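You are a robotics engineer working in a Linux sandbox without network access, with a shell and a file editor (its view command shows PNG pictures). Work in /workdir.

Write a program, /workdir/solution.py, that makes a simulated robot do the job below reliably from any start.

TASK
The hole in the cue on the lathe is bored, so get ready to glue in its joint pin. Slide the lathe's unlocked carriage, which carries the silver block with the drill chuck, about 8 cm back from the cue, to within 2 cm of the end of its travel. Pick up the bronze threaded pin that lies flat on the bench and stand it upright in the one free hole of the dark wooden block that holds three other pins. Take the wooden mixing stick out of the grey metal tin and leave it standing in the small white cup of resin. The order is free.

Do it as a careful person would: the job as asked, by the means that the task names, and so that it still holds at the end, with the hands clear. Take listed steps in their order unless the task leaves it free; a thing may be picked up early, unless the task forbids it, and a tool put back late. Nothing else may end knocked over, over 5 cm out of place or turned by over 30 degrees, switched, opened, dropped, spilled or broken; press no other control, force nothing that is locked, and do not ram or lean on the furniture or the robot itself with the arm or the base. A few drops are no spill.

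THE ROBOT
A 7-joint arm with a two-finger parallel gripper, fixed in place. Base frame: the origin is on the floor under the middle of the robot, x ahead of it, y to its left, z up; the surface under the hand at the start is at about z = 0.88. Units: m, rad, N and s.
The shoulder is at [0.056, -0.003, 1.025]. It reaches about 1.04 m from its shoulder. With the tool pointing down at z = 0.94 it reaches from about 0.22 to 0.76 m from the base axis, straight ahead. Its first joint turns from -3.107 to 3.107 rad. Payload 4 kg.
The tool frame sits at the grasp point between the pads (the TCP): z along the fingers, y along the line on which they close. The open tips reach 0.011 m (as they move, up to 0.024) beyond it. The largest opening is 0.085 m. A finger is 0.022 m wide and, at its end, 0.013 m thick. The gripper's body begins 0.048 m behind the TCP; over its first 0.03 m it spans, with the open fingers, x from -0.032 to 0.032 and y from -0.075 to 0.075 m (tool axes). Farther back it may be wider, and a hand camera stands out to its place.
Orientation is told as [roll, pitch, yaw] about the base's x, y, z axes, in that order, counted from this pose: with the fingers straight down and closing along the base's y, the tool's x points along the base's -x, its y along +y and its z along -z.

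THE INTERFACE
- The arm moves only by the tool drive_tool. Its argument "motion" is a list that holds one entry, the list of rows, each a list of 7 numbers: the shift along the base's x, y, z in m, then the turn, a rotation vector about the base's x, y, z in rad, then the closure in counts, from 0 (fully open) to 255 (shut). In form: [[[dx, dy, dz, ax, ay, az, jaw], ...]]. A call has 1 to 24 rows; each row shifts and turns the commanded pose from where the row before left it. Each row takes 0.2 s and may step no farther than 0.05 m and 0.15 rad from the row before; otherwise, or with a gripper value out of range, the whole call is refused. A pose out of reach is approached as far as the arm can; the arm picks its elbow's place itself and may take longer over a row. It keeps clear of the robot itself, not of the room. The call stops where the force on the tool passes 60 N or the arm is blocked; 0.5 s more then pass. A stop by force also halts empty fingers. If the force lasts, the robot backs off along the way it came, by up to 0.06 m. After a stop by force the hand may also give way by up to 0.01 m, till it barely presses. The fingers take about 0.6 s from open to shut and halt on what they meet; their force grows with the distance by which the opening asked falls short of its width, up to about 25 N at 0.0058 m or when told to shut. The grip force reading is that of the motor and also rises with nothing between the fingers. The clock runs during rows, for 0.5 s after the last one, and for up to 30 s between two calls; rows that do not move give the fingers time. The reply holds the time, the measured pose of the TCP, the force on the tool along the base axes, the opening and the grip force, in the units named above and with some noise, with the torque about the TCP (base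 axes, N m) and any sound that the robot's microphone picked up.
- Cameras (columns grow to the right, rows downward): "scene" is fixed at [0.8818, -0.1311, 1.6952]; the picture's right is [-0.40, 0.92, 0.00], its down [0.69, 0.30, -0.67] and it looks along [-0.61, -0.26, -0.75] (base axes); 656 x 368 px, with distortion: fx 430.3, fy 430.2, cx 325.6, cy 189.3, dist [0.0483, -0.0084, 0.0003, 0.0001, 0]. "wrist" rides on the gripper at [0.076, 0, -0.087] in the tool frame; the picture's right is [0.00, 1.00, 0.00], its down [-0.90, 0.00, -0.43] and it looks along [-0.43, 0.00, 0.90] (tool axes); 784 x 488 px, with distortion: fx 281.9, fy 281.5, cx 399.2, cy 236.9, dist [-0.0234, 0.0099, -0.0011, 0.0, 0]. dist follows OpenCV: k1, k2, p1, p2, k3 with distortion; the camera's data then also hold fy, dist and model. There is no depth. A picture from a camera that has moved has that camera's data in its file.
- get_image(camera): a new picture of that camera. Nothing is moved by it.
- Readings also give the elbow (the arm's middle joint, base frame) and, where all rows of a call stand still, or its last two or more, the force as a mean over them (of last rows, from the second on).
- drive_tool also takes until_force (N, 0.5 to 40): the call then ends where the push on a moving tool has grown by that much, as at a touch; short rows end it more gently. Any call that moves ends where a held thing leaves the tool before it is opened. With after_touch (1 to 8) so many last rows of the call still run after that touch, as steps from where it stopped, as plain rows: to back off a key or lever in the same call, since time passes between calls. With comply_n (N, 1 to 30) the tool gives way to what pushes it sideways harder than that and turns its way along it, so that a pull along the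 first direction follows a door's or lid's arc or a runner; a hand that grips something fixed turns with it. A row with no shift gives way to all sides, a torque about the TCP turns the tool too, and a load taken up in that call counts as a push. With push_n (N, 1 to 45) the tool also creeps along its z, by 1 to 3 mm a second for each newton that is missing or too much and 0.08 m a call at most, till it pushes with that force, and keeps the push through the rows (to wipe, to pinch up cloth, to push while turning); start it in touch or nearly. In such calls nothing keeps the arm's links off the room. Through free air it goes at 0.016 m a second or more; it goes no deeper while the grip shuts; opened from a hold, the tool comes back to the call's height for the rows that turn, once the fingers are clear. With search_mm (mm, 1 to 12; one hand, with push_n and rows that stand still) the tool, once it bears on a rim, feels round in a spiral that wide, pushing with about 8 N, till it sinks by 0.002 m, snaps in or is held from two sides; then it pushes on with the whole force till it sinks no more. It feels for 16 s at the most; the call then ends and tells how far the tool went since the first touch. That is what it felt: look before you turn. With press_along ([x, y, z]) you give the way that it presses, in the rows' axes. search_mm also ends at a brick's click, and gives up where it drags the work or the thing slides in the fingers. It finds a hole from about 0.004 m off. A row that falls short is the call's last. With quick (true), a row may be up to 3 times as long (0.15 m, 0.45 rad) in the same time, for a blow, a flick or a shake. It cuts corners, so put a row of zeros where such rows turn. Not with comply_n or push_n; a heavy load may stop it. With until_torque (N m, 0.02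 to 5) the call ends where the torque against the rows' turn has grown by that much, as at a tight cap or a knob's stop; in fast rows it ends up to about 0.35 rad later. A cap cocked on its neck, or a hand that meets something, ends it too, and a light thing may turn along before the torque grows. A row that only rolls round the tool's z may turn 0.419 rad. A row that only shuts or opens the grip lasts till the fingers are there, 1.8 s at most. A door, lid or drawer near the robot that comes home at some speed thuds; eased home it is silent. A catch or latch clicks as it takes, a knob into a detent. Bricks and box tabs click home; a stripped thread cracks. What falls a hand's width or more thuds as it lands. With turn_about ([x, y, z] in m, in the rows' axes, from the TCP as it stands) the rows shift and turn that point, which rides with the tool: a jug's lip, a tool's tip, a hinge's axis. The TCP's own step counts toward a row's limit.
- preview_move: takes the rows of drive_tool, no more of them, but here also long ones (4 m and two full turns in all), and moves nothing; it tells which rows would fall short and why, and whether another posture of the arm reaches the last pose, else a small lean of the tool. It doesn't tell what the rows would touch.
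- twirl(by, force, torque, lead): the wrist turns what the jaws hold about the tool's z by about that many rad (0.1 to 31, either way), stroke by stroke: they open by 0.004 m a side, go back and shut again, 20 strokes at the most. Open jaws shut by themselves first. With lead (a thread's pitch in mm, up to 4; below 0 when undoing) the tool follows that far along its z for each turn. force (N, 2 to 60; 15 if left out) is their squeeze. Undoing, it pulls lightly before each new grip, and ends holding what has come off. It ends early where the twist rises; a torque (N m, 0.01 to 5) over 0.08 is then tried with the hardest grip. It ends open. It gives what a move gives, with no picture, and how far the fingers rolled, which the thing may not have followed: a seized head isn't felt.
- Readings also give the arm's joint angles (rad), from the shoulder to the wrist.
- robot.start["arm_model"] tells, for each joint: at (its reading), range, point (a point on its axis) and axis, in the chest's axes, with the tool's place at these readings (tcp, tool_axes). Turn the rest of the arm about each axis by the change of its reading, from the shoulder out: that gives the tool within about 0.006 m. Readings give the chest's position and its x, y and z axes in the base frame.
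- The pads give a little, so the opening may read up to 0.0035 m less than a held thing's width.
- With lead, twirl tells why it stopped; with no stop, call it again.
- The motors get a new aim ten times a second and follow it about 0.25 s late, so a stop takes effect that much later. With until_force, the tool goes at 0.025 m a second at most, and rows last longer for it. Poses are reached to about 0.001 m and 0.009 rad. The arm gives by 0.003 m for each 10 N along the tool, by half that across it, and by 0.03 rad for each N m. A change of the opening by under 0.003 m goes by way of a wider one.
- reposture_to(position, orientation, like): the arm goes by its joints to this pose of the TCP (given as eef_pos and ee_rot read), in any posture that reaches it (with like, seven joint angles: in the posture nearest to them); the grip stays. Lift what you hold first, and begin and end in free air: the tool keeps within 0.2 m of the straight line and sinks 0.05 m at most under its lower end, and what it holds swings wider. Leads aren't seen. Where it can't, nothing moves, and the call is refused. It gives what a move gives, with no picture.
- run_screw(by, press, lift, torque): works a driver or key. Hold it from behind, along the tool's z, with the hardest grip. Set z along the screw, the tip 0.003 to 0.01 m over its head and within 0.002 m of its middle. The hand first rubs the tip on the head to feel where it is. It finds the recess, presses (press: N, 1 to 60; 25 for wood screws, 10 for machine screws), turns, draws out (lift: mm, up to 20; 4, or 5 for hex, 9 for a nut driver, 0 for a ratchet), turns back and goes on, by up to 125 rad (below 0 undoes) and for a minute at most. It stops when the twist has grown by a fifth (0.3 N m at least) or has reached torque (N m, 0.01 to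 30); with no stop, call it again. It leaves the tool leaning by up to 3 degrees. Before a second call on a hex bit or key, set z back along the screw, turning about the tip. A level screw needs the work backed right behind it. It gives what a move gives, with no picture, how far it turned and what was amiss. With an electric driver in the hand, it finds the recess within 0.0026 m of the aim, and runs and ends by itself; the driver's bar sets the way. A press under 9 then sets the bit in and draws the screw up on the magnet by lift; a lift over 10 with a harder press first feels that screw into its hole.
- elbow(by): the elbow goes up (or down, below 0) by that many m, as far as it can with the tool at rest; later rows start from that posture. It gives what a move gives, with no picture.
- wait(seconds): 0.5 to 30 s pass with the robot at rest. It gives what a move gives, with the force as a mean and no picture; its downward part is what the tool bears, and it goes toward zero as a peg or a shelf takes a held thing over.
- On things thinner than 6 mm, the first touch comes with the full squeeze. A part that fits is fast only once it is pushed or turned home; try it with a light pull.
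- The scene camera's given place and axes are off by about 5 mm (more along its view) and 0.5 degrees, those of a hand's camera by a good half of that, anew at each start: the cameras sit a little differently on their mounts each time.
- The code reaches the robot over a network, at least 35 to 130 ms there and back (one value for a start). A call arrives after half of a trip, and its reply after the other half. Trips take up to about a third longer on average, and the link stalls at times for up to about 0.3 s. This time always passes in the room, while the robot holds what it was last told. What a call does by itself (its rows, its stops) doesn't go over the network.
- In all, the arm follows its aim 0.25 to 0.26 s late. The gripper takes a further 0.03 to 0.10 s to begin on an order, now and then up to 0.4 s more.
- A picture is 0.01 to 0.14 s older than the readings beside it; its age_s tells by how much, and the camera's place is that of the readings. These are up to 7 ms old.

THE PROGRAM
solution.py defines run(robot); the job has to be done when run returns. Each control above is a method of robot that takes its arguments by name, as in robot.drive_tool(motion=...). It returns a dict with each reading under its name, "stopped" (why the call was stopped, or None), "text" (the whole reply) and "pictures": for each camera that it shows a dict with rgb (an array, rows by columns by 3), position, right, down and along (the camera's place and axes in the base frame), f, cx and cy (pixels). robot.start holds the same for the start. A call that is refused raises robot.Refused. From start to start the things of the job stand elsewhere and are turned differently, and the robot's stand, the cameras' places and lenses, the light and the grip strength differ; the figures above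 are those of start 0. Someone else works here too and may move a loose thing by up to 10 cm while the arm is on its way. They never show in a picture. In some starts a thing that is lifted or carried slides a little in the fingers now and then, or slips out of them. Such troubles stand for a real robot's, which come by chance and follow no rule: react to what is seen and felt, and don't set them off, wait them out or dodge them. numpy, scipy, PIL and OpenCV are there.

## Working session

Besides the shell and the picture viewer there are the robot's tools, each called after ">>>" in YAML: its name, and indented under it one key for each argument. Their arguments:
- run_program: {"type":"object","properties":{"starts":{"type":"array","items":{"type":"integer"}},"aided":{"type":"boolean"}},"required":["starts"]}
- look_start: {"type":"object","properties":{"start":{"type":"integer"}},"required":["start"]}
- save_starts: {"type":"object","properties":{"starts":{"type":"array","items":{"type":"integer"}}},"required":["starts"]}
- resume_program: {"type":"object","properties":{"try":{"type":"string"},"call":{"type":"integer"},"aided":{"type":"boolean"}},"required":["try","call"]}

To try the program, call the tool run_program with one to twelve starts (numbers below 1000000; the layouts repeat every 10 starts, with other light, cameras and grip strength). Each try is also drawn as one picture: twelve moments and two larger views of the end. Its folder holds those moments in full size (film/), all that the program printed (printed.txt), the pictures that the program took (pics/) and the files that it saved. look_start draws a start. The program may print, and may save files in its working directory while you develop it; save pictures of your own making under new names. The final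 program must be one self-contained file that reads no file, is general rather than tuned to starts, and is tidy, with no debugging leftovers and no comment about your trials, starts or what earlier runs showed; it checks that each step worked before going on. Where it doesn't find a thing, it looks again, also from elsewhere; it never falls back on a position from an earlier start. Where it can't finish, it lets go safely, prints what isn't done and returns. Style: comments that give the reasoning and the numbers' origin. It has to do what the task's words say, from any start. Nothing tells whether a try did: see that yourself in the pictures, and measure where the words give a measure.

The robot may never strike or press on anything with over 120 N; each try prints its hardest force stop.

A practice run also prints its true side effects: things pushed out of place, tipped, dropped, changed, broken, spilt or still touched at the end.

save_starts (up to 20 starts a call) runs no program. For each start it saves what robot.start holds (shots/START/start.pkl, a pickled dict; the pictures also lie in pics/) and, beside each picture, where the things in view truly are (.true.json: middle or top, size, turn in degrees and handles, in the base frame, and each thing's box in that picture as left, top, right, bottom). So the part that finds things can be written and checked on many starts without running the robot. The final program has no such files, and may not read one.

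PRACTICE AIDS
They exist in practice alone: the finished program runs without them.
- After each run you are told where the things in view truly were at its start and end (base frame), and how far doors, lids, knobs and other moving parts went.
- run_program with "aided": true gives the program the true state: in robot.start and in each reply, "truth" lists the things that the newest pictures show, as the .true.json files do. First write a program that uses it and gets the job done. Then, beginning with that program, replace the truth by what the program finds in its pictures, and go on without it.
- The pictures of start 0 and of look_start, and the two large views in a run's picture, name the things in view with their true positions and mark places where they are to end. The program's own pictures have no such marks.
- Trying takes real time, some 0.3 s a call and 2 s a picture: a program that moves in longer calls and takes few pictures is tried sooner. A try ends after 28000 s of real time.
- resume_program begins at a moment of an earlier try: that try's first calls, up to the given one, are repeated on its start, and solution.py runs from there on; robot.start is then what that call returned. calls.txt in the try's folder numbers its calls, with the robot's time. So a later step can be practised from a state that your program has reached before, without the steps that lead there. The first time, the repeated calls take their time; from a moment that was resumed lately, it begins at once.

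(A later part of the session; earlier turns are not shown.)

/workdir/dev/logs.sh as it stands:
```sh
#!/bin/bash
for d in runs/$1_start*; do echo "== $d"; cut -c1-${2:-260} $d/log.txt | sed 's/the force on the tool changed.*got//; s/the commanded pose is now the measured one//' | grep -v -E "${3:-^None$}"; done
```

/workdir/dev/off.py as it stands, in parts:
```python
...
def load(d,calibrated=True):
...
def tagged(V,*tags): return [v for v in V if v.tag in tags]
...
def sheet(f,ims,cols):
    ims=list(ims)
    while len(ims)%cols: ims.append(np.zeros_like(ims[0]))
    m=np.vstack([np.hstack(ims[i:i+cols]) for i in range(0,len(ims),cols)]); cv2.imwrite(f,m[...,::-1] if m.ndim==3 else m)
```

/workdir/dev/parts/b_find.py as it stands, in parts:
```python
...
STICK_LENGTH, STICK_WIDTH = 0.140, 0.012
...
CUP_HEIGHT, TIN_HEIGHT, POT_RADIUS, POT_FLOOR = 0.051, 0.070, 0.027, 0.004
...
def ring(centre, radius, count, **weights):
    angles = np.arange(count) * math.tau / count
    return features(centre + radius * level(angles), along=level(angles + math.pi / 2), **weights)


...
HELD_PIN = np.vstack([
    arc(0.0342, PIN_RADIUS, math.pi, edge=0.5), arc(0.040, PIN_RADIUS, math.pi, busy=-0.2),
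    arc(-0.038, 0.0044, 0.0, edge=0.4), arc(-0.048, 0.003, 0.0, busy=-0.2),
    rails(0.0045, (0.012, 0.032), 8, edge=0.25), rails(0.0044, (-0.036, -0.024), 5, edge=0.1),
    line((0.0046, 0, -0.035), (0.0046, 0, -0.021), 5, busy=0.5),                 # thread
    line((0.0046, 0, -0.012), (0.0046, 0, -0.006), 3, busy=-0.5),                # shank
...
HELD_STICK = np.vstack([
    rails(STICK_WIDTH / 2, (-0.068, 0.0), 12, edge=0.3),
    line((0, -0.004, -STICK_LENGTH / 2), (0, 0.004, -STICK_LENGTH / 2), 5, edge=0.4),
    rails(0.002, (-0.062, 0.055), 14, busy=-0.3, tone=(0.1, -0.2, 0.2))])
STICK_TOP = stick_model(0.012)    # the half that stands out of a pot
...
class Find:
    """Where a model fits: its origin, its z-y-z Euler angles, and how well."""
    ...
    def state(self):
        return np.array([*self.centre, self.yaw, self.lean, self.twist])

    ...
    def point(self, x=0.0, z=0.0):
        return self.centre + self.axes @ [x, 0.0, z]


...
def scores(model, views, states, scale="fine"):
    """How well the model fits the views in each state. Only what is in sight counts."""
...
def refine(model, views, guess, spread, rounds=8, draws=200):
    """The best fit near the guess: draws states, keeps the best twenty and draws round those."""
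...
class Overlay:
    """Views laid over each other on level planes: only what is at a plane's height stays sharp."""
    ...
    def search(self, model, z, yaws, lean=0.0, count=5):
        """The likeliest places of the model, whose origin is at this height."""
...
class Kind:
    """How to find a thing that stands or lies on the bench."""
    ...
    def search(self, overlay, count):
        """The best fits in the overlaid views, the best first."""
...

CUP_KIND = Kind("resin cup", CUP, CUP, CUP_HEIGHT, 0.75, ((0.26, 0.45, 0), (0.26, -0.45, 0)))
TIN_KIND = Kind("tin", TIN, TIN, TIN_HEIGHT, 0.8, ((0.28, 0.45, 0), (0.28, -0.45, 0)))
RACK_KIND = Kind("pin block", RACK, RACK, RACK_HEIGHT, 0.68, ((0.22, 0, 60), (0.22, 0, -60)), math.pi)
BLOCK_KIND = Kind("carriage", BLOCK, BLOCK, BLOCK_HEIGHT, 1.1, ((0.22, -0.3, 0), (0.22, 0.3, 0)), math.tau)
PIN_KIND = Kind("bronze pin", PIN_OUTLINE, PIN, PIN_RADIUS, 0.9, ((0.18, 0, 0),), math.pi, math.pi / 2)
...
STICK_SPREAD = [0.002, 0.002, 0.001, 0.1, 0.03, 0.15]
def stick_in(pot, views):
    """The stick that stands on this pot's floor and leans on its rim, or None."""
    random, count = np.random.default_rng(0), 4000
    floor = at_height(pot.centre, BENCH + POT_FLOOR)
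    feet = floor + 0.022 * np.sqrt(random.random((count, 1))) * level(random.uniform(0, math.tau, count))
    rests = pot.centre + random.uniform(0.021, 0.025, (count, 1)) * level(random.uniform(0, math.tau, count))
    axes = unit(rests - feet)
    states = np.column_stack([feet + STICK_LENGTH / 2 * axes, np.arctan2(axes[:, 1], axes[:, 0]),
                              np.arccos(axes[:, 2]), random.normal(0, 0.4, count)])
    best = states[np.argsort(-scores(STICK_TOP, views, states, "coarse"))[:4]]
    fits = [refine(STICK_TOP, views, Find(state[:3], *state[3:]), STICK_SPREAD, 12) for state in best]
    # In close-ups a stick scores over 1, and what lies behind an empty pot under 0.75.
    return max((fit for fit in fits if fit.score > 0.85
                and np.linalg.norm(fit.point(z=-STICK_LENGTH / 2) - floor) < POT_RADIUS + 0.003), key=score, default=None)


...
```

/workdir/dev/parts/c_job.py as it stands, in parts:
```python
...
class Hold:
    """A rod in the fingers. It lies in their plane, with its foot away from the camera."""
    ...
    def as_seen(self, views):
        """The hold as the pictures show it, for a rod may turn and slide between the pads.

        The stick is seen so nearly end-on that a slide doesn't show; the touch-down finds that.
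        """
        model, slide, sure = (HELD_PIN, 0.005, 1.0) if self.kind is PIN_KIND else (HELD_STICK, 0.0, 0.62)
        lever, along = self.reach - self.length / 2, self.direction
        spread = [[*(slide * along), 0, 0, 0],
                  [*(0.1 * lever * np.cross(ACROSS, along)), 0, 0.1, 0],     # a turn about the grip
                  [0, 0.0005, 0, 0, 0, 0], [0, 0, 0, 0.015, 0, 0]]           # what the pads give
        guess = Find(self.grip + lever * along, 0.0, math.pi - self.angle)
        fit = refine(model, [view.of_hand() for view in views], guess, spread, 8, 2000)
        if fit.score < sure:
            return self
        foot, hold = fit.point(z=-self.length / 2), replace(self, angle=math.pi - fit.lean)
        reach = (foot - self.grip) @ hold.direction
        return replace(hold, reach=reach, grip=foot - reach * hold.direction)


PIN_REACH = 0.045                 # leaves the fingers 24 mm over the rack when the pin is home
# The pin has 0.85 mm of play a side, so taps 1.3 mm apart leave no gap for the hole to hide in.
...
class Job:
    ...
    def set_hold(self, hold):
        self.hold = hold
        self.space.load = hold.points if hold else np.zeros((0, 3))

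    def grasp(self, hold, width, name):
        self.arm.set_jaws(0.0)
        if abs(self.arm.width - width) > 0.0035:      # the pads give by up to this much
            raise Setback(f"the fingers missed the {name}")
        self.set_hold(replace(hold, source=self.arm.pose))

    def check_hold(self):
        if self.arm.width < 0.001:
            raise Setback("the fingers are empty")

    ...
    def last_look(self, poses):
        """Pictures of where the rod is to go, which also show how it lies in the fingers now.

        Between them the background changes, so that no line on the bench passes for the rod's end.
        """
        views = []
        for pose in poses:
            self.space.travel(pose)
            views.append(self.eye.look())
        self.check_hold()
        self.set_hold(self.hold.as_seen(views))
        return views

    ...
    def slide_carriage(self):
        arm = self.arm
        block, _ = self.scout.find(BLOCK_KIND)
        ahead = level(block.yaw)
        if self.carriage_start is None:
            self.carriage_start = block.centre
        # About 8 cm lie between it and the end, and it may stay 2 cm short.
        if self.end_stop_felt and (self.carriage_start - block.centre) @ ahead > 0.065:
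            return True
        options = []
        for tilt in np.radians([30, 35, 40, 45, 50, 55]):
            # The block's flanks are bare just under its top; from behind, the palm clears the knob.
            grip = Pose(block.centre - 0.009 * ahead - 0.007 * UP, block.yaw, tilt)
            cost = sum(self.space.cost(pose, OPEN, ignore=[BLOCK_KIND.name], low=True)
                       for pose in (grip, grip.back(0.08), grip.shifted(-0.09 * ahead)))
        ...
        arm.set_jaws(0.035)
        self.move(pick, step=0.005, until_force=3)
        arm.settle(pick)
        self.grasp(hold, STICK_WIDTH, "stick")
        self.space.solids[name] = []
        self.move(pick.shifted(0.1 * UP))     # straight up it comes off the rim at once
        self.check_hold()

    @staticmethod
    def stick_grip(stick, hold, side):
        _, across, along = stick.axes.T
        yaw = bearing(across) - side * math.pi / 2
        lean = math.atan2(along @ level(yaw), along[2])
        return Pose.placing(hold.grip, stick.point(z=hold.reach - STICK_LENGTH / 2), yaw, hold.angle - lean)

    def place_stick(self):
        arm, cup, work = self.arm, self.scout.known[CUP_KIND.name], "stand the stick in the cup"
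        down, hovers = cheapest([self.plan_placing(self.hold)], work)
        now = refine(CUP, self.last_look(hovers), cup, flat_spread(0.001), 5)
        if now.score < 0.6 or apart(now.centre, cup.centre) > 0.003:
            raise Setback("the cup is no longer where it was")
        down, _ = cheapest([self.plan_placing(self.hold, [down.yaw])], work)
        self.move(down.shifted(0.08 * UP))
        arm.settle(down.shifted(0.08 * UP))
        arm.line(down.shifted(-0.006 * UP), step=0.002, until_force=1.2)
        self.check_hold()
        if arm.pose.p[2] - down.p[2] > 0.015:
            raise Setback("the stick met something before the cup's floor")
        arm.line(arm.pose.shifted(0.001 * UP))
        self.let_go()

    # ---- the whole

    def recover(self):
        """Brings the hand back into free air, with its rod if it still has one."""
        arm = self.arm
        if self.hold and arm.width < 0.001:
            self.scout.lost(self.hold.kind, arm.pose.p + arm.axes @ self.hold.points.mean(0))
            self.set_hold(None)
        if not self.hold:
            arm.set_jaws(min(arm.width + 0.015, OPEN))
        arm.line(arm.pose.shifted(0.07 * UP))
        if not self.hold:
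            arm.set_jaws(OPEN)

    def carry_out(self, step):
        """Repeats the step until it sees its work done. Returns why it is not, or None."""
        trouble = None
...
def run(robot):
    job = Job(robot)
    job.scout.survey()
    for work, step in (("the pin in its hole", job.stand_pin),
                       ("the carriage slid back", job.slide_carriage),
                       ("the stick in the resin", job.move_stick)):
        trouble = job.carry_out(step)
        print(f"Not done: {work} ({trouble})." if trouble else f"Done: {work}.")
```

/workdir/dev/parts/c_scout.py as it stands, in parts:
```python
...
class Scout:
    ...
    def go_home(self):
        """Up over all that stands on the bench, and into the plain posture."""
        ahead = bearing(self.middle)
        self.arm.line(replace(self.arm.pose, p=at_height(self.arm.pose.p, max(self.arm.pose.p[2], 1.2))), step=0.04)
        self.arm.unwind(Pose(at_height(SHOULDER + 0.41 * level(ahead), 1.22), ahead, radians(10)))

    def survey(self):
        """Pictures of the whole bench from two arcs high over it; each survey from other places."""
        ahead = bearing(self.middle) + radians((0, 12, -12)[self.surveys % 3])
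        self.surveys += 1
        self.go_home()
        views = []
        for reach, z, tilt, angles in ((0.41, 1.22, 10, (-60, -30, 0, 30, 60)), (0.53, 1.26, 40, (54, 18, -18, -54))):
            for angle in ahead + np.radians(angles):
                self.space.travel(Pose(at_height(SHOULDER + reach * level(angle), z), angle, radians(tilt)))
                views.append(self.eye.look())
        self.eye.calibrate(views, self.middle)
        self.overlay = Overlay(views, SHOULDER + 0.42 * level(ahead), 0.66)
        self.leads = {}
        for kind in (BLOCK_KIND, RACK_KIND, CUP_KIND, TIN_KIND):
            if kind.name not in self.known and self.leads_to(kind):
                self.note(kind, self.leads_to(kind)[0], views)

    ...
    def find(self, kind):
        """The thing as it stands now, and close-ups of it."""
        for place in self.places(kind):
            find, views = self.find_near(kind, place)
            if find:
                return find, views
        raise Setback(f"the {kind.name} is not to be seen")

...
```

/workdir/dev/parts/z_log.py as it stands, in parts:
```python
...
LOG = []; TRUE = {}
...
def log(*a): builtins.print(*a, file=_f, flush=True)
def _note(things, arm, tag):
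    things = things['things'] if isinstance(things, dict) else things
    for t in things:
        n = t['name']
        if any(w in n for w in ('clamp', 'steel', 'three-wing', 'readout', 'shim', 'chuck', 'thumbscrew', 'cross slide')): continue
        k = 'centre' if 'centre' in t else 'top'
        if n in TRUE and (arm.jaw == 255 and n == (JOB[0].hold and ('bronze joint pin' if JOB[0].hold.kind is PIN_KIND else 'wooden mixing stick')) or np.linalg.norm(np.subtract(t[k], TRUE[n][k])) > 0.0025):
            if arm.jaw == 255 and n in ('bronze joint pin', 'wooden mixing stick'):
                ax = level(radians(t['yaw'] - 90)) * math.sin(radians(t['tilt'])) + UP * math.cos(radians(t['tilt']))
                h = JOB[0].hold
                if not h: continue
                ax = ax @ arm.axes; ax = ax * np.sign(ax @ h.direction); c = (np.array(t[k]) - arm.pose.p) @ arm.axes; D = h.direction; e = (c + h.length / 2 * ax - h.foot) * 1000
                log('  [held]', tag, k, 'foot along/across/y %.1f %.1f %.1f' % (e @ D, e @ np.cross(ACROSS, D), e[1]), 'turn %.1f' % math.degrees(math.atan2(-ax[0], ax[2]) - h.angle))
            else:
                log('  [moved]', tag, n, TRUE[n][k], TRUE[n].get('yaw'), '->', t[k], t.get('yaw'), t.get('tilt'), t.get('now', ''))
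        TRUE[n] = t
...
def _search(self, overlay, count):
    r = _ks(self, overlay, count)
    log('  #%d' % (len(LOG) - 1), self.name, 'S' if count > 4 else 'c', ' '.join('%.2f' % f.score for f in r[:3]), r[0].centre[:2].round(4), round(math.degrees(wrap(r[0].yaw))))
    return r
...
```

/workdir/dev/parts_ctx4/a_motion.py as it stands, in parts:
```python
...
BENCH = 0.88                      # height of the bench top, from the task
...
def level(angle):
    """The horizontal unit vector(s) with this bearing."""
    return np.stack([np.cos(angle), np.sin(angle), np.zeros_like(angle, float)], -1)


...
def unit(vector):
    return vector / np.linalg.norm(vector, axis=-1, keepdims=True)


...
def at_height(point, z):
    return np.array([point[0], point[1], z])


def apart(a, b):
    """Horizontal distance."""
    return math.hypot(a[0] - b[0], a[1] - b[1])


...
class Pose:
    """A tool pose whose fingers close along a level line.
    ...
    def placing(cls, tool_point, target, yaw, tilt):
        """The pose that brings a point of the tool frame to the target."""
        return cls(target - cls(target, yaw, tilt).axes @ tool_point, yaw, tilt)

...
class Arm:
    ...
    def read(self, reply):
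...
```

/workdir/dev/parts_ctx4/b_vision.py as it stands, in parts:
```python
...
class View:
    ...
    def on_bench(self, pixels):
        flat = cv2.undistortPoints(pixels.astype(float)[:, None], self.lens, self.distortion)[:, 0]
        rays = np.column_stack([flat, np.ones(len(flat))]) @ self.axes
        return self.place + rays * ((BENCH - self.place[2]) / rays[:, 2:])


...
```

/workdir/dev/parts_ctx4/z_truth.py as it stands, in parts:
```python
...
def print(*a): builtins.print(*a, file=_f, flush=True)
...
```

```bash
cd /workdir; dev/logs.sh 020 200 ' S ' | head -120
```

```text
== runs/020_start40
     stick 1.10 [ 0.28  -0.632  0.954] [-91.  11.   4.]
  #11 pin block c 0.96 0.73 0.46 [ 0.15 -0.41] 0
  #12 bronze pin c 1.40 0.51 0.34 [-0.01  -0.387] -90
  #13 pick_off_bench check 1.15 [-0.8  1.6  0. ] 1.15
     stop  stopped in row 8: the  short [ 0.6  0.4 -4.1] w 0.0243 F [-0.5  0.7  1.5]
     grasp bronze pin 0.0091 angle 60 tilt -30
  [held] insert_pin centre foot along/across/y 0.5 0.4 0.3 turn -0.1
  [held] insert_pin centre foot along/across/y 0.3 0.5 -0.2 turn -0.0
  #15 in hand 1.28 foot along/across/y 0.0 -0.1 0.5 turn 0.2
  #15 insert_pin check 1.47 [ 0.8 -0.1  0. ] 1.49
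     stop  stopped in row 16: the short [ 0.6 -0.  -4.1] w 0.0091 F [-0.9  0.2  0.4]
  [moved] rack bronze joint pin [0.226, -0.346, 0.978] -50.0 -> [0.188, -0.41, 0.926] -50.0 0 
  #17 pin block c 1.06 0.69 0.36 [ 0.15 -0.41] 0
  #19 carriage c 1.49 0.78 0.77 [ 0.644 -0.427] 0
     stop  stopped in row 19: the short [-28.7  -0.9   0.2] w 0.0566 F [-0.2 -0.1 -0.3]
  [moved] carriage lathe carriage [0.668, -0.419, 0.966] None -> [0.589, -0.419, 0.966] None None 0.0008
  [moved] carriage cross feed wheel [0.646, -0.29, 0.96] None -> [0.567, -0.29, 0.96] None None -0.0
  #21 carriage c 1.46 0.88 0.81 [ 0.566 -0.427] 0
  #23 resin cup c 0.91 0.23 0.22 [ 0.211 -0.503] 0
  #25 tin c 1.07 0.51 0.35 [ 0.281 -0.61 ] 0
     stick 1.01 [ 0.28  -0.631  0.949] [-90.  10.  -3.]
  #26 pick_from_pot check 1.06 [-0.5 -0.1  1.9] 1.19
     grasp stick 0.012 angle 55 tilt 44
  [held] place_stick centre foot along/across/y -1.8 -0.0 0.7 turn -0.0
  [held] place_stick centre foot along/across/y -2.2 0.3 1.2 turn -0.0
  #28 in hand 0.64 foot along/across/y -0.0 -0.9 0.6 turn 0.4
  #28 place_stick check 1.04 [ 0. -0.  0.] 1.05
     stop  stopped in row 18: the short [-0.  -0.  -4.9] w 0.0120 F [0.2 0.5 0.8]
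  [moved] cup wooden mixing stick [0.191, -0.432, 1.028] 16.0 -> [0.22, -0.532, 0.94] 18.0 38 
  #30 resin cup c 0.78 0.30 0.22 [ 0.21  -0.504] 0
     stick 1.14 [ 0.22  -0.531  0.941] [-71.  38.  -0.]
end t 294.8 cpu 104
== runs/020_start49
     stick 1.13 [0.73  0.279 0.952] [-2. 12.  1.]
  #11 pin block c 0.98 0.74 0.43 [0.51 0.15] 90
  #12 bronze pin c 1.55 1.16 0.63 [ 0.488 -0.009] 1
  #13 pick_off_bench check 1.17 [-1.1 -1.2  0. ] 1.17
     stop  stopped in row 8: the  short [-0.6 -0.4 -3.9] w 0.0243 F [0.3 0.5 1.2]
     grasp bronze pin 0.0091 angle 60 tilt -30
  [held] insert_pin centre foot along/across/y -0.3 -0.3 -0.1 turn -0.1
  [held] insert_pin centre foot along/across/y 0.1 -0.4 0.1 turn -0.1
  #15 in hand 1.22 foot along/across/y 0.9 -0.5 0.4 turn 0.7
  #15 insert_pin check 1.48 [-0.3  0.7  0. ] 1.45
     stop  stopped in row 6: the  short [ -0.4  -0.6 -23.7] w 0.0091 F [-0.4  0.3  0.9]
     stop  stopped in row 4: the  short [ -0.3   0.2 -23.9] w 0.0091 F [0.8 0.2 0.9]
     stop  stopped in row 4: the  short [  0.4  -0.  -23.9] w 0.0091 F [ 0.1 -0.2  1.3]
     stop  stopped in row 14: the short [-0.5  0.2 -5.4] w 0.0091 F [-0.1  0.3  0.4]
  [moved] rack bronze joint pin [0.446, 0.225, 0.979] 40.0 -> [0.511, 0.19, 0.926] 40.0 0 
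  #17 pin block c 1.07 0.73 0.38 [0.51 0.15] 89
  #19 carriage c 1.50 0.75 0.67 [0.526 0.644] 90
     stop  stopped in row 19: the short [ -0.1 -28.9  -0.5] w 0.0572 F [ 0.3 -0.3  0.9]
  [moved] carriage lathe carriage [0.519, 0.668, 0.966] None -> [0.519, 0.589, 0.966] None None 0.0006
  [moved] carriage cross feed wheel [0.39, 0.646, 0.96] None -> [0.39, 0.566, 0.96] None None -0.0
  #21 carriage c 1.44 0.86 0.79 [0.527 0.565] 90
  #23 resin cup c 1.01 0.29 0.22 [ 0.397 -0.07 ] 0
  #25 tin c 1.04 0.50 0.40 [0.71 0.28] 0
     stick 1.07 [0.732 0.279 0.953] [ -1.  12. -11.]
  #26 pick_from_pot check 1.10 [-0.1  0.3 -1.3] 1.16
     grasp stick 0.0123 angle 55 tilt 43
  [held] place_stick centre foot along/across/y -22.9 27.6 39.1 turn -35.2
  [held] place_stick centre foot along/across/y -23.1 27.3 39.1 turn -35.2
  #28 in hand 0.48 foot along/across/y -12.8 -69.8 1.5 turn 35.2
  #28 place_stick check 1.12 [ 0.3 -0.3  0. ] 1.13
     stop  stopped in row 18: the short [ 0.3 -0.3 -7.5] w 0.0021 F [-0.8 -0.3 -0.2]
  [moved] cup wooden mixing stick [0.339, -0.128, 1.03] -135.0 -> [0.414, -0.053, 0.946] -134.0 34 
  [moved] cup mixing cup [0.397, -0.07, 0.905] 34.0 -> [0.395, -0.072, 0.905] 33.0 0 
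  #30 resin cup c 0.91 0.28 0.25 [ 0.394 -0.072] 0
  #32 tin c 1.15 1.08 0.51 [0.711 0.28 ] 0
  #33 fallen stick c 0.47 0.40 0.39 [ 0.685 -0.434] 91
     stop  out of reach short [  3.8  -0.8 123.9] w 0.0846 F [0.1 0.  0.2]
  [moved] survey carriage feed wheel [0.39, 0.734, 0.96] None -> [0.39, 0.656, 0.96] None None 4.2
  #43 fallen stick c 0.59 0.57 0.56 [0.668 0.165] 90
  #44 fallen stick c 0.62 0.60 0.59 [0.668 0.156] 89
  #45 fallen stick c 0.57 0.57 0.56 [0.669 0.189] 90
  #46 fallen stick c 0.60 0.59 0.56 [0.668 0.163] 90
SETBACK the fallen stick is not to be seen t 411.0 w 0.0846 p [0.621 0.174 0.998]
  #48 resin cup c 0.91 0.28 0.21 [ 0.395 -0.073] 0
  #50 tin c 1.14 1.14 0.47 [0.711 0.28 ] 0
  #51 fallen stick c 0.65 0.64 0.62 [0.668 0.182] 90
  #52 fallen stick c 0.64 0.63 0.62 [0.669 0.163] 90
  #53 fallen stick c 0.52 0.51 0.51 [0.669 0.187] 90
  #63 fallen stick c 0.50 0.48 0.39 [ 0.626 -0.586] 88
  #64 fallen stick c 0.53 0.37 0.36 [ 0.629 -0.545] 87
  #65 fallen stick c 0.53 0.45 0.43 [ 0.627 -0.585] 88
  #66 fallen stick c 0.44 0.39 0.29 [ 0.627 -0.537] 88
  #67 fallen stick c 0.54 0.49 0.48 [ 0.436 -0.569] 90
  #68 fallen stick c 0.53 0.48 0.47 [ 0.435 -0.657] 90
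  #69 fallen stick c 0.49 0.47 0.47 [ 0.35  -0.645] 90
SETBACK the fallen stick is not to be seen t 523.4 w 0.0846 p [ 0.41  -0.611  0.998]
  #71 resin cup c 0.92 0.27 0.20 [ 0.394 -0.073] 0
  #73 tin c 1.15 0.88 0.49 [0.71  0.279] 0
  #74 fallen stick c 0.49 0.42 0.35 [ 0.628 -0.542] 88
  #75 fallen stick c 0.43 0.38 0.31 [ 0.514 -0.704] 90
  #76 fallen stick c 0.59 0.56 0.56 [ 0.435 -0.568] 90
  #77 fallen stick c 0.56 0.52 0.48 [ 0.435 -0.675] 90
  #78 fallen stick c 0.45 0.41 0.38 [ 0.436 -0.607] 90
     stop  out of reach short [  1.8  -0.9 110.8] w 0.0846 F [0.  0.3 0.7]
  #88 fallen stick c 0.41 0.40 0.34 [ 0.686 -0.433] 91
  #89 fallen stick c 0.56 0.51 0.50 [ 0.437 -0.57 ] 90
  #90 fallen stick c 0.56 0.51 0.50 [ 0.437 -0.676] 90
  #91 fallen stick c 0.48 0.48 0.45 [ 0.351 -0.661] 90
  #92 fallen stick c 0.53 0.52 0.48 [ 0.437 -0.516] 89
  #93 fallen stick c 0.52 0.50 0.48 [ 0.437 -0.599] 90
  #94 fallen stick c 0.56 0.55 0.53 [ 0.438 -0.674] 90
SETBACK the fallen stick is not to be seen t 661.4 w 0.0846 p [ 0.41  -0.555  0.999]
  #96 resin cup c 0.91 0.27 0.21 [ 0.395 -0.072] 0
  #98 tin c 1.14 0.49 0.41 [0.711 0.281] 0
  #99 fallen stick c 0.43 0.35 0.34 [ 0.686 -0.435] 91
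  #100 fallen stick c 0.52 0.46 0.46 [ 0.438 -0.569] 90
  #101 fallen stick c 0.57 0.52 0.51 [ 0.437 -0.675] 89
  #102 fallen stick c 0.48 0.48 0.43 [ 0.437 -0.607] 90
  #103 fallen stick c 0.53 0.51 0.50 [ 0.438 -0.497] 89
  #104 fallen stick c 0.49 0.47 0.45 [ 0.437 -0.579] 89
  #105 fallen stick c 0.54 0.51 0.50 [ 0.438 -0.674] 90
  #115 fallen stick c 0.62 0.61 0.58 [0.668 0.163] 90
SETBACK the fallen stick is not to be seen t 776.0 w 0.0846 p [0.619 0.175 0.997]
  #117 resin cup c 0.91 0.28 0.22 [ 0.395 -0.072] 0
  #119 tin c 1.15 1.15 0.48 [0.711 0.28 ] 0
  #120 fallen stick c 0.57 0.56 0.53 [0.666 0.097] 74
```

View /workdir/runs/020_start49/film.png

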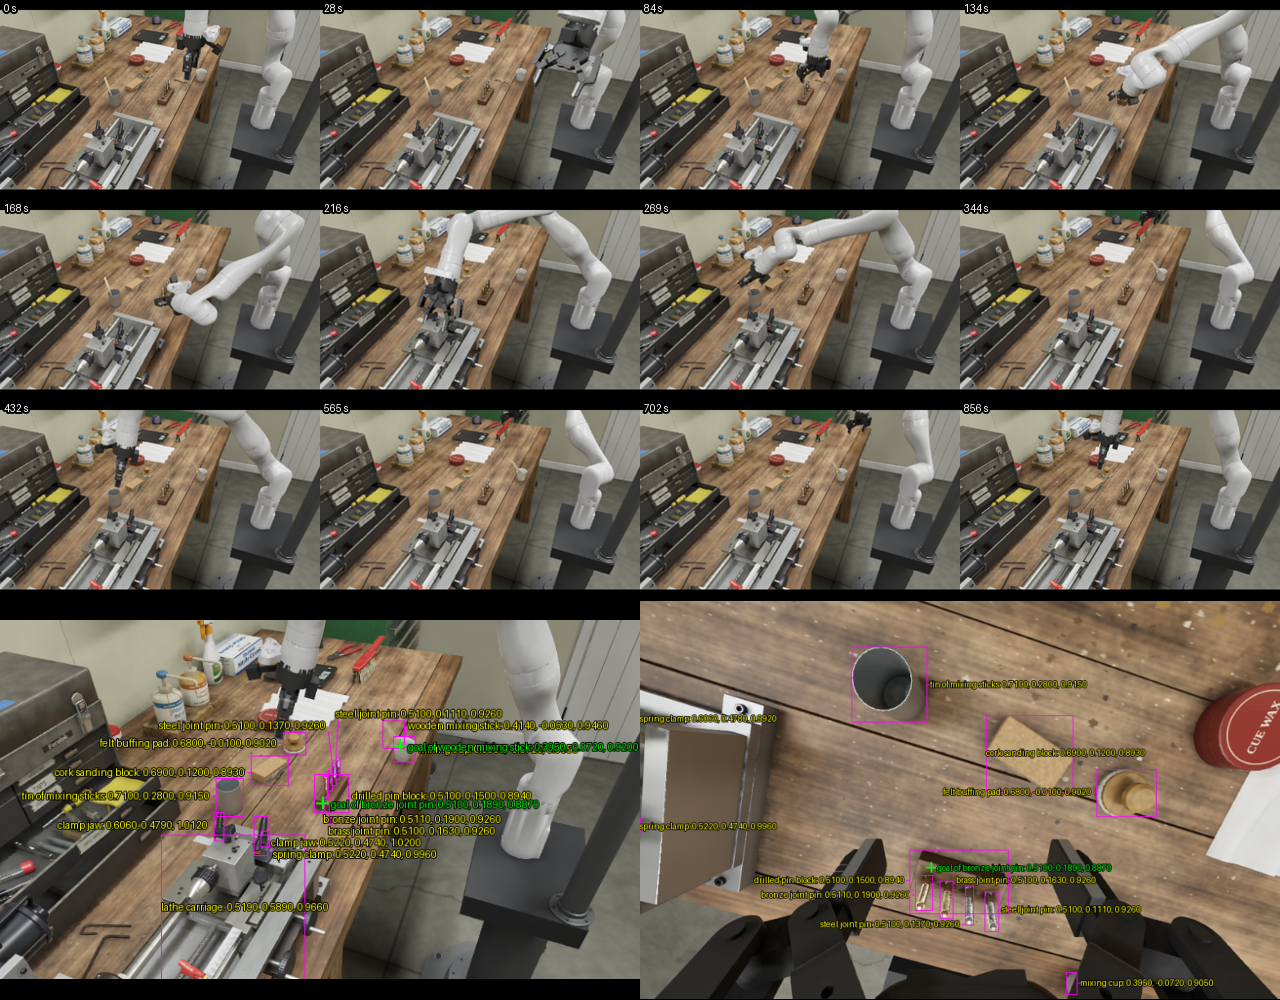

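```bash
cd /workdir; cat dev/show.py; cat > dev/t19.py <<'EOF'
import sys; sys.path.insert(0,'dev')
from off import *
ims=[]
for d,idx in (('runs/020_start49',(27,28,29,30)),('runs/020_start40',(27,28,29,30))):
    eye,V=load(d)
    for i in idx: ims.append(cv2.resize(V[i].rgb[60:340,260:540],None,fx=1.15,fy=1.15,interpolation=2))
sheet('dev/m1.png',ims,4)
EOF
python dev/t19.py
```

```text
import sys,pickle,cv2,numpy as np,glob
# show.py out cols scale crop(x0,y0,x1,y1|-) tags runs...
out,cols,scale,crop,tags=sys.argv[1],int(sys.argv[2]),float(sys.argv[3]),sys.argv[4],sys.argv[5].split(',')
ims=[]
for r in sys.argv[6:]:
  for d in sorted(glob.glob(f'/workdir/runs/{r}')):
    for k,v in enumerate(pickle.load(open(d+'/views.pkl','rb'))):
        if v['tag'] in tags or str(k) in tags:
            im=v['pic']['rgb'][...,::-1]
            if crop!='-': x0,y0,x1,y1=map(int,crop.split(',')); im=im[y0:y1,x0:x1]
            im=cv2.resize(im,None,fx=scale,fy=scale,interpolation=cv2.INTER_AREA if scale<1 else cv2.INTER_CUBIC)
            cv2.putText(im,'%s %d %s'%(d.split('start')[-1],k,v['tag']),(3,13),0,0.45,(0,255,255),1,cv2.LINE_AA); ims.append(im)
while len(ims)%cols: ims.append(np.zeros_like(ims[0]))
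cv2.imwrite(out,np.vstack([np.hstack(ims[i:i+cols]) for i in range(0,len(ims),cols)]))
```

View /workdir/dev/m1.png

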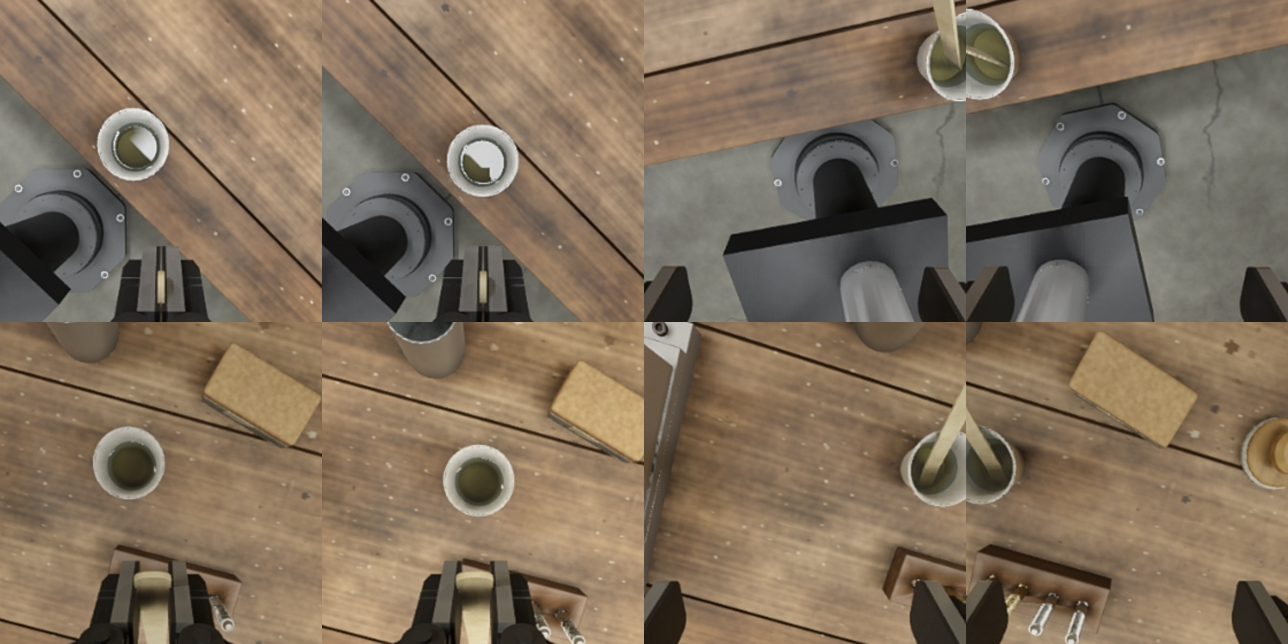

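```bash
cd /workdir; grep -h "resin cup c\|tin c" runs/01[89]_*/log.txt | awk '{print $2,$3,$4,$5,$6,$7}' | sort | uniq | tr '\n' ';'; echo
cat > dev/t20.py <<'EOF'
import sys; sys.path.insert(0,'dev')
from off import *
def stick_fits(pot, views):
    random, count = np.random.default_rng(0), 4000
    floor = at_height(pot.centre, BENCH + POT_FLOOR)
    feet = floor + 0.022 * np.sqrt(random.random((count, 1))) * level(random.uniform(0, math.tau, count))
    rests = pot.centre + random.uniform(0.018, 0.025, (count, 1)) * level(random.uniform(0, math.tau, count))
    axes = unit(rests - feet); out=[]
    for twist,play in ((0,0),(math.pi/2,0.4)):
        states = np.column_stack([feet + STICK_LENGTH / 2 * axes, np.arctan2(axes[:, 1], axes[:, 0]), np.arccos(axes[:, 2]), random.normal(twist, play, count)])
        best = states[np.argsort(-scores(STICK_TOP, views, states, "coarse"))[:4]]
        fits = [refine(STICK_TOP, views, Find(state[:3], *state[3:]), [0.002, 0.002, 0.001, 0.1, 0.03, play/2], 12) for state in best]
        out.append(max((fit for fit in fits if np.linalg.norm(fit.point(z=-STICK_LENGTH / 2) - floor) < POT_RADIUS + 0.003), key=score, default=Find(np.zeros(3))))
    return out
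for d in sorted(glob.glob('runs/01[89]_*')+glob.glob('runs/020_*')):
    eye,V=load(d)
    for tag,kind in (('cup',CUP_KIND),('tin',TIN_KIND)):
        R=tagged(V,tag)[:6]
        for i in range(0,len(R)-1,2):
            vs=R[i:i+2]; c=(vs[0].on_bench(np.array([[399.,170]]))[0]+vs[1].on_bench(np.array([[399.,170]]))[0])/2
            f=kind.search(Overlay(vs,c,0.13),4)[0]
            print(d[-2:],tag,'%.2f'%f.score,' | '.join('%.2f %s %s'%(s.score,s.centre,np.degrees(s.state[3:]).round()) for s in stick_fits(f,vs)))
EOF
python dev/t20.py
```

```text
resin cup c 0.80 0.36 0.26;resin cup c 0.85 0.32 0.29;resin cup c 0.91 0.25 0.22;resin cup c 0.94 0.31 0.31;resin cup c 0.94 0.32 0.24;resin cup c 0.95 0.20 0.19;resin cup c 0.96 0.32 0.29;resin cup c 1.01 0.24 0.22;resin cup c 1.01 0.31 0.25;resin cup c 1.07 0.19 0.14;resin cup c 1.07 0.26 0.25;tin c 1.04 0.38 0.38 [;tin c 1.04 0.58 0.57 [0.61;tin c 1.05 0.55 0.55 [0.66;tin c 1.05 0.61 0.61 [;tin c 1.07 1.07 0.42 [;
30 cup 0.94 0.46 [ 0.237 -0.494  0.953] [19. 11.  0.] | 0.48 [ 0.234 -0.508  0.952] [ 34.  14. 103.]
30 cup 0.80 1.32 [ 0.219 -0.533  0.942] [-74.  41.   0.] | 1.21 [ 0.219 -0.535  0.942] [-73.  40. 164.]
30 tin 1.05 1.24 [ 0.28  -0.632  0.956] [-91.  11.   0.] | 1.22 [ 0.28  -0.63   0.944] [-89.  11. 119.]
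31 cup 1.01 0.59 [ 0.026 -0.432  0.956] [-6. 11.  0.] | 0.55 [ 0.023 -0.437  0.949] [  4.  11. 153.]
31 cup 0.91 1.20 [-0.01  -0.459  0.942] [-106.   39.    0.] | 1.20 [-0.01  -0.458  0.942] [-107.   40.    4.]
31 tin 1.04 1.20 [ 0.433 -0.319  0.952] [-46.  11.   0.] | 1.20 [ 0.433 -0.319  0.951] [-46.  11. 181.]
32 cup 1.01 0.54 [ 0.311 -0.102  0.951] [21. 17.  0.] | 0.45 [ 0.311 -0.101  0.954] [ 24.  15. 157.]
32 cup 0.96 1.24 [ 0.302 -0.123  0.933] [-30.  39.   0.] | 1.06 [ 0.307 -0.124  0.943] [-29.  37. 124.]
32 tin 1.04 1.08 [0.632 0.18  0.951] [-1. 10.  0.] | 1.08 [0.632 0.18  0.952] [ -0.  10. 178.]
33 cup 1.07 0.58 [ 0.235 -0.349  0.955] [12. 10.  0.] | 0.60 [ 0.235 -0.349  0.957] [ 14.  12. -19.]
33 cup 0.95 1.31 [ 0.218 -0.392  0.942] [-90.  39.   0.] | 1.31 [ 0.218 -0.392  0.942] [-90.  39.   0.]
33 tin 1.07 1.27 [ 0.644 -0.248  0.951] [-47.  11.   0.] | 1.27 [ 0.644 -0.248  0.951] [-47.  11. 179.]
36 cup 0.94 0.45 [0.352 0.034 0.958] [51. 17.  0.] | 0.58 [0.336 0.034 0.956] [ 36.  19. 105.]
36 cup 0.85 1.29 [ 0.331 -0.022  0.94 ] [-90.  41.   0.] | 1.29 [ 0.331 -0.022  0.94 ] [-90.  41. 175.]
36 tin 1.05 1.18 [0.681 0.33  0.95 ] [-1. 11.  0.] | 1.18 [0.681 0.33  0.95 ] [  1.  11. 177.]
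39 cup 1.07 0.65 [ 0.402 -0.043  0.947] [77. 12.  0.] | 0.71 [ 0.406 -0.047  0.955] [89. 12. 87.]
40 cup 0.91 0.43 [ 0.182 -0.512  0.949] [-167.   20.    0.] | 0.43 [ 0.185 -0.498  0.945] [-152.   21.  121.]
40 cup 0.78 1.14 [ 0.22  -0.531  0.941] [-72.  38.   0.] | 1.02 [ 0.218 -0.533  0.934] [-72.  38. 125.]
40 tin 1.07 1.01 [ 0.281 -0.631  0.949] [-91.  10.   0.] | 1.01 [ 0.28  -0.631  0.949] [-90.  10. 178.]
49 cup 1.00 0.66 [ 0.406 -0.04   0.951] [73. 19.  0.] | 0.63 [ 0.392 -0.046  0.95 ] [ 61.  21. 109.]
49 cup 0.90 0.73 [ 0.414 -0.056  0.94 ] [45. 34.  0.] | 1.07 [ 0.412 -0.052  0.947] [44. 33. 95.]
49 cup 0.89 0.75 [ 0.414 -0.056  0.939] [45. 33.  0.] | 1.09 [ 0.412 -0.053  0.948] [45. 33. 95.]
49 tin 1.04 1.04 [0.732 0.281 0.954] [-11.  12.   0.] | 1.05 [0.731 0.28  0.952] [ -0.  12. 168.]
49 tin 1.15 0.35 [0.721 0.257 0.949] [-49.  19.   0.] | 0.34 [0.735 0.275 0.952] [-73.  20.  73.]
49 tin 1.15 0.27 [0.702 0.303 0.945] [88. 19.  0.] | 0.42 [0.736 0.276 0.951] [-75.  21.  74.]
```

```bash
cd /workdir; for k in "resin cup" "tin" "pin block" "carriage" "bronze pin" "fallen stick"; do echo "$k: $(grep -h "[0-9] $k S" runs/01[89]_*/log.txt runs/020_*/log.txt | sed "s/.* S //; s/ \[.*//" | tr '\n' ';')"; done
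cat > dev/t21.py <<'EOF'
import sys; sys.path.insert(0,'dev')
from off import *
# look-alikes in close-ups
for d in sorted(glob.glob('runs/01[89]_*')+glob.glob('runs/020_*')):
    eye,V=load(d); out=[]
    for tag in ('cup','tin','rack','carriage'):
        vs=tagged(V,tag)[:2]
        if not vs: continue
        c=(vs[0].on_bench(np.array([[399.,170]]))[0]+vs[1].on_bench(np.array([[399.,170]]))[0])/2; o=Overlay(vs,c,0.3)
        out.append(tag+': '+' '.join('/'.join('%.2f'%f.score for f in k.search(o,4)[:2]) for k in (CUP_KIND,TIN_KIND)))
    print(d[-2:],' | '.join(out))
EOF
python dev/t21.py
```

```text
resin cup: 0.99 0.63 0.61;0.99 0.50 0.49;1.00 0.54 0.53;1.00 0.68 0.64;0.99 0.61 0.57;0.87 0.57 0.53;0.95 0.64 0.55;0.81 0.60 0.54;
tin: 0.99 0.53 0.43;0.98 0.61 0.61;0.93 0.60 0.57;0.98 0.55 0.53;0.96 0.56 0.52;0.98 0.59 0.59;0.97 0.54 0.54;0.96 0.60 0.56;
pin block: 0.73 0.50 0.49;0.66 0.44 0.39;0.86 0.44 0.43;0.85 0.50 0.41;0.77 0.53 0.48;0.71 0.52 0.46;0.71 0.43 0.37;0.76 0.48 0.47;
carriage: 1.39 0.82 0.80;0.96 0.90 0.78;0.88 0.85 0.78;0.82 0.77 0.76;0.96 0.95 0.81;0.90 0.88 0.79;0.81 0.78 0.76;1.38 1.04 0.56;1.43 0.85 0.74;1.07 0.92 0.75;1.17 0.99 0.94;1.27 0.90 0.87;1.32 0.84 0.79;1.30 0.82 0.81;
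bronze pin: 0.85 0.25 0.11;0.75 0.39 0.33;0.84 0.49 0.36;0.81 0.38 0.28;0.93 0.43 0.42;0.94 0.40 0.34;0.82 0.36 0.32;0.95 0.41 0.31;
fallen stick: 0.69 0.64 0.61;0.63 0.60 0.57;0.65 0.57 0.53;0.73 0.61 0.60;0.70 0.67 0.58;
30 cup: 0.94/0.32 0.77/0.65 | tin: 0.75/0.53 1.05/0.61 | rack: 1.00/0.30 0.76/0.42 | carriage: 0.42/0.42 0.49/0.48
31 cup: 1.01/0.31 0.64/0.33 | tin: 0.52/0.35 1.04/0.51 | rack: 0.42/0.34 0.60/0.32 | carriage: 0.51/0.50 0.48/0.46
32 cup: 1.01/0.31 0.52/0.49 | tin: 0.55/0.32 1.04/0.58 | rack: 0.73/0.30 0.56/0.44 | carriage: 0.48/0.47 0.67/0.46
33 cup: 1.07/0.32 0.65/0.33 | tin: 0.60/0.37 1.07/0.55 | rack: 0.34/0.32 0.33/0.32 | carriage: 0.50/0.47 0.58/0.56
36 cup: 0.94/0.31 0.57/0.54 | tin: 0.58/0.35 1.05/0.49 | rack: 0.63/0.34 0.38/0.32 | carriage: 0.50/0.42 0.54/0.54
39 cup: 1.07/0.33 0.58/0.58 | rack: 0.29/0.28 0.43/0.40 | carriage: 0.53/0.46 0.55/0.52
40 cup: 0.91/0.33 0.73/0.45 | tin: 0.56/0.36 1.07/0.35 | rack: 0.99/0.33 0.69/0.36 | carriage: 0.44/0.43 0.54/0.48
49 cup: 1.00/0.33 0.43/0.39 | tin: 0.54/0.40 1.04/0.39 | rack: 0.37/0.31 0.44/0.31 | carriage: 0.48/0.41 0.49/0.49
```

```bash
cd /workdir; cat > dev/t22.py <<'EOF'
import sys; sys.path.insert(0,'dev')
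from off import *
def mk(e,b,r,ob,orr,res=0,rr=0.022,z=0,ro=0.036):
    return np.vstack([ring((0, 0, 0), POT_RADIUS, 32, edge=e),ring((0, 0, z), rr, 12, tone=(b, r, 0)),ring((0, 0, 0), ro, 12, tone=(ob, orr, 0))]+([ring((0,0,-0.031),0.0193,16,edge=res)] if res else []))
M=[mk(1,.3,-.3,-.15,.15),mk(1,.6,-.3,-.15,.15),mk(.7,.8,-.3,-.1,.1),mk(.7,.8,-.3,-.1,.1,0.4),mk(.7,.8,-.3,-.1,.1,0,0.0235,-0.004),mk(.7,.8,-.3,-.1,.1,0,0.0235,-0.004,0.042)]
K=[Kind('c',m,m,CUP_HEIGHT,0.75,()) for m in M]
for d in sorted(glob.glob('runs/01[89]_*')+glob.glob('runs/020_*')):
    eye,V=load(d); C=tagged(V,'cup'); sets=[('cup',C[:2]),('cup+',C[2:4]),('tin',tagged(V,'tin')[:2]),('rack',tagged(V,'rack')[:2]),('car',tagged(V,'carriage')[:2])]; cup=None; T=[];F=[]
    for tag,vs in sets:
        if not vs: continue
        c=(vs[0].on_bench(np.array([[399.,170]]))[0]+vs[1].on_bench(np.array([[399.,170]]))[0])/2; o=Overlay(vs,c,0.25)
        R=[k.search(o,4) for k in K]
        if cup is None: cup=R[0][0].centre
        if 'cup' in tag: T.append([r[0].score for r in R])
        F.append([max(f.score for f in r if apart(f.centre,cup)>0.02) for r in R])
    o=Overlay(tagged(V,'survey')[:9],cup,0.5); R=[k.search(o,6) for k in K]
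    print(d[-2:],'true',np.min(T,0).round(2),'false',np.max(F,0).round(2),'survey',np.array([max(f.score for f in r if apart(f.centre,cup)<0.02)-max(f.score for f in r if apart(f.centre,cup)>0.02) for r in R]).round(2))
EOF
python dev/t22.py
```

```text
30 true [0.8  0.79 0.63 0.82 0.75 0.75] false [0.53 0.48 0.6  0.63 0.59 0.61] survey [0.36 0.3  0.04 0.23 0.19 0.18]
31 true [0.91 0.94 0.76 0.99 0.9  0.89] false [0.52 0.62 0.65 0.69 0.64 0.65] survey [0.48 0.39 0.09 0.36 0.25 0.26]
32 true [0.96 0.98 0.75 0.96 0.85 0.85] false [0.55 0.58 0.61 0.66 0.58 0.59] survey [0.52 0.52 0.14 0.34 0.33 0.31]
33 true [0.95 0.97 0.78 0.99 0.91 0.9 ] false [0.6  0.56 0.68 0.72 0.69 0.72] survey [0.32 0.22 0.08 0.28 0.3  0.29]
36 true [0.85 0.85 0.67 0.86 0.82 0.82] false [0.58 0.66 0.75 0.78 0.75 0.75] survey [0.49 0.47 0.09 0.36 0.31 0.3 ]
39 true [1.07 1.12 0.92 1.21 1.05 1.03] false [0.53 0.7  0.79 0.79 0.77 0.77] survey [0.28 0.31 0.05 0.22 0.22 0.22]
40 true [0.78 0.73 0.51 0.69 0.63 0.62] false [0.56 0.49 0.59 0.62 0.56 0.59] survey [0.3  0.24 0.11 0.24 0.25 0.24]
49 true [0.9  0.91 0.7  0.89 0.82 0.82] false [0.54 0.61 0.67 0.68 0.64 0.64] survey [0.38 0.25 0.02 0.2  0.14 0.12]
```

```bash
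cd /workdir; python - <<'EOF'
p='/workdir/dev/parts/b_find.py'; s=open(p).read()
s=s.replace("CUP_HEIGHT, 0.75, ((0.26, 0.45, 0), (0.26, -0.45, 0)))","CUP_HEIGHT, 0.68, ((0.26, 0.35, 0), (0.26, -0.35, 0)))").replace("TIN_HEIGHT, 0.8, ((0.28, 0.45, 0), (0.28, -0.45, 0)))","TIN_HEIGHT, 0.9, ((0.28, 0.35, 0), (0.28, -0.35, 0)))")
a=s.index("    rests = pot.centre + random.uniform(0.021"); b=s.index("    # In close-ups a stick scores over 1")
s=s[:a]+'''    rests = pot.centre + random.uniform(0.018, 0.025, (count, 1)) * level(random.uniform(0, math.tau, count))
    axes, fits = unit(rests - feet), []
    for twist in (0.0, math.pi / 2):          # flat against the rim, or on its edge
        states = np.column_stack([feet + STICK_LENGTH / 2 * axes, np.arctan2(axes[:, 1], axes[:, 0]),
                                  np.arccos(axes[:, 2]), random.normal(twist, 0.3, count)])
        best = states[np.argsort(-scores(STICK_TOP, views, states, "coarse"))[:4]]
        fits += [refine(STICK_TOP, views, Find(state[:3], *state[3:]), STICK_SPREAD, 12) for state in best]
'''+s[b:]
open(p,'w').write(s)

p='/workdir/dev/parts/c_scout.py'; s=open(p).read()
s=s.replace('''        self.surveys += 1
        self.go_home()
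''','''        self.surveys += 1
''')
open(p,'w').write(s)

p='/workdir/dev/parts/c_job.py'; s=open(p).read()
s=s.replace('''        if abs(self.arm.width - width) > 0.0035:      # the pads give by up to this much
''','''        if not EMPTY < self.arm.width < width + 0.002:
''').replace("if self.arm.width < 0.001:","if self.arm.width < EMPTY:").replace("if self.hold and arm.width < 0.001:","if self.hold and arm.width < EMPTY:")
s=s.replace('''PIN_REACH = 0.045 ''','''EMPTY = 0.001                     # an opening under this holds nothing; the stick is 2 mm thick
PIN_REACH = 0.045 ''')
a=s.index("    @staticmethod\n    def stick_grip"); b=s.index("    def place_stick(self):")
s=s[:a]+'''    @staticmethod
    def stick_grip(stick, hold, side):
        """Closes square to the way that it leans, as its flat rests on the rim.

        That shows better than the flat itself, and a grip 10 degrees askew rolls the stick over.
        """
        return Pose.placing(hold.grip, stick.point(z=hold.reach - STICK_LENGTH / 2),
                            stick.yaw + (side < 0) * math.pi, hold.angle - side * stick.lean)

'''+s[b:]
s=s.replace('''        self.set_hold(self.hold.as_seen(views))
''','''        if self.arm.width > 0.005:            # a stick that has rolled over shows too little of itself
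            self.set_hold(self.hold.as_seen(views))
''')
s=s.replace('''        model, slide, sure = (HELD_PIN, 0.005, 1.0) if self.kind is PIN_KIND else (HELD_STICK, 0.0, 0.62)
''','''        model, slide, sure = (HELD_PIN, 0.005, 1.0) if self.kind is PIN_KIND else (HELD_STICK, 0.0, 0.6)
''')
s=s.replace('''    # ---- the whole
''','''    # ---- the whole

    def look_round(self):
        """Finds where things stand, and the lathe for certain, since the arm has to keep clear of it."""
        self.scout.go_home()
        self.scout.survey()
        self.carriage_start = self.scout.find(BLOCK_KIND)[0].centre
        return True
''')
s=s.replace('''        if self.carriage_start is None:
            self.carriage_start = block.centre
''','')
s=s.replace('''    job.scout.survey()
    for work''','''    unseen = job.carry_out(job.look_round)
    for work''').replace("        trouble = job.carry_out(step)\n","        trouble = unseen or job.carry_out(step)\n")
open(p,'w').write(s)

p='/workdir/dev/parts/z_log.py'; s=open(p).read()
s=s.replace("log('  #%d' % (len(LOG) - 1), self.name, 'S' if count > 4 else 'c'","log('  #%d' % (len(LOG) - 1), self.name, 'S' if count > 4 else 'c'")
s=s.replace("'thumbscrew', 'cross slide'))","'thumbscrew', 'cross slide', 'wheel'))")
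open(p,'w').write(s)
EOF
python dev/build.py log
```

```text
1369 lines
```

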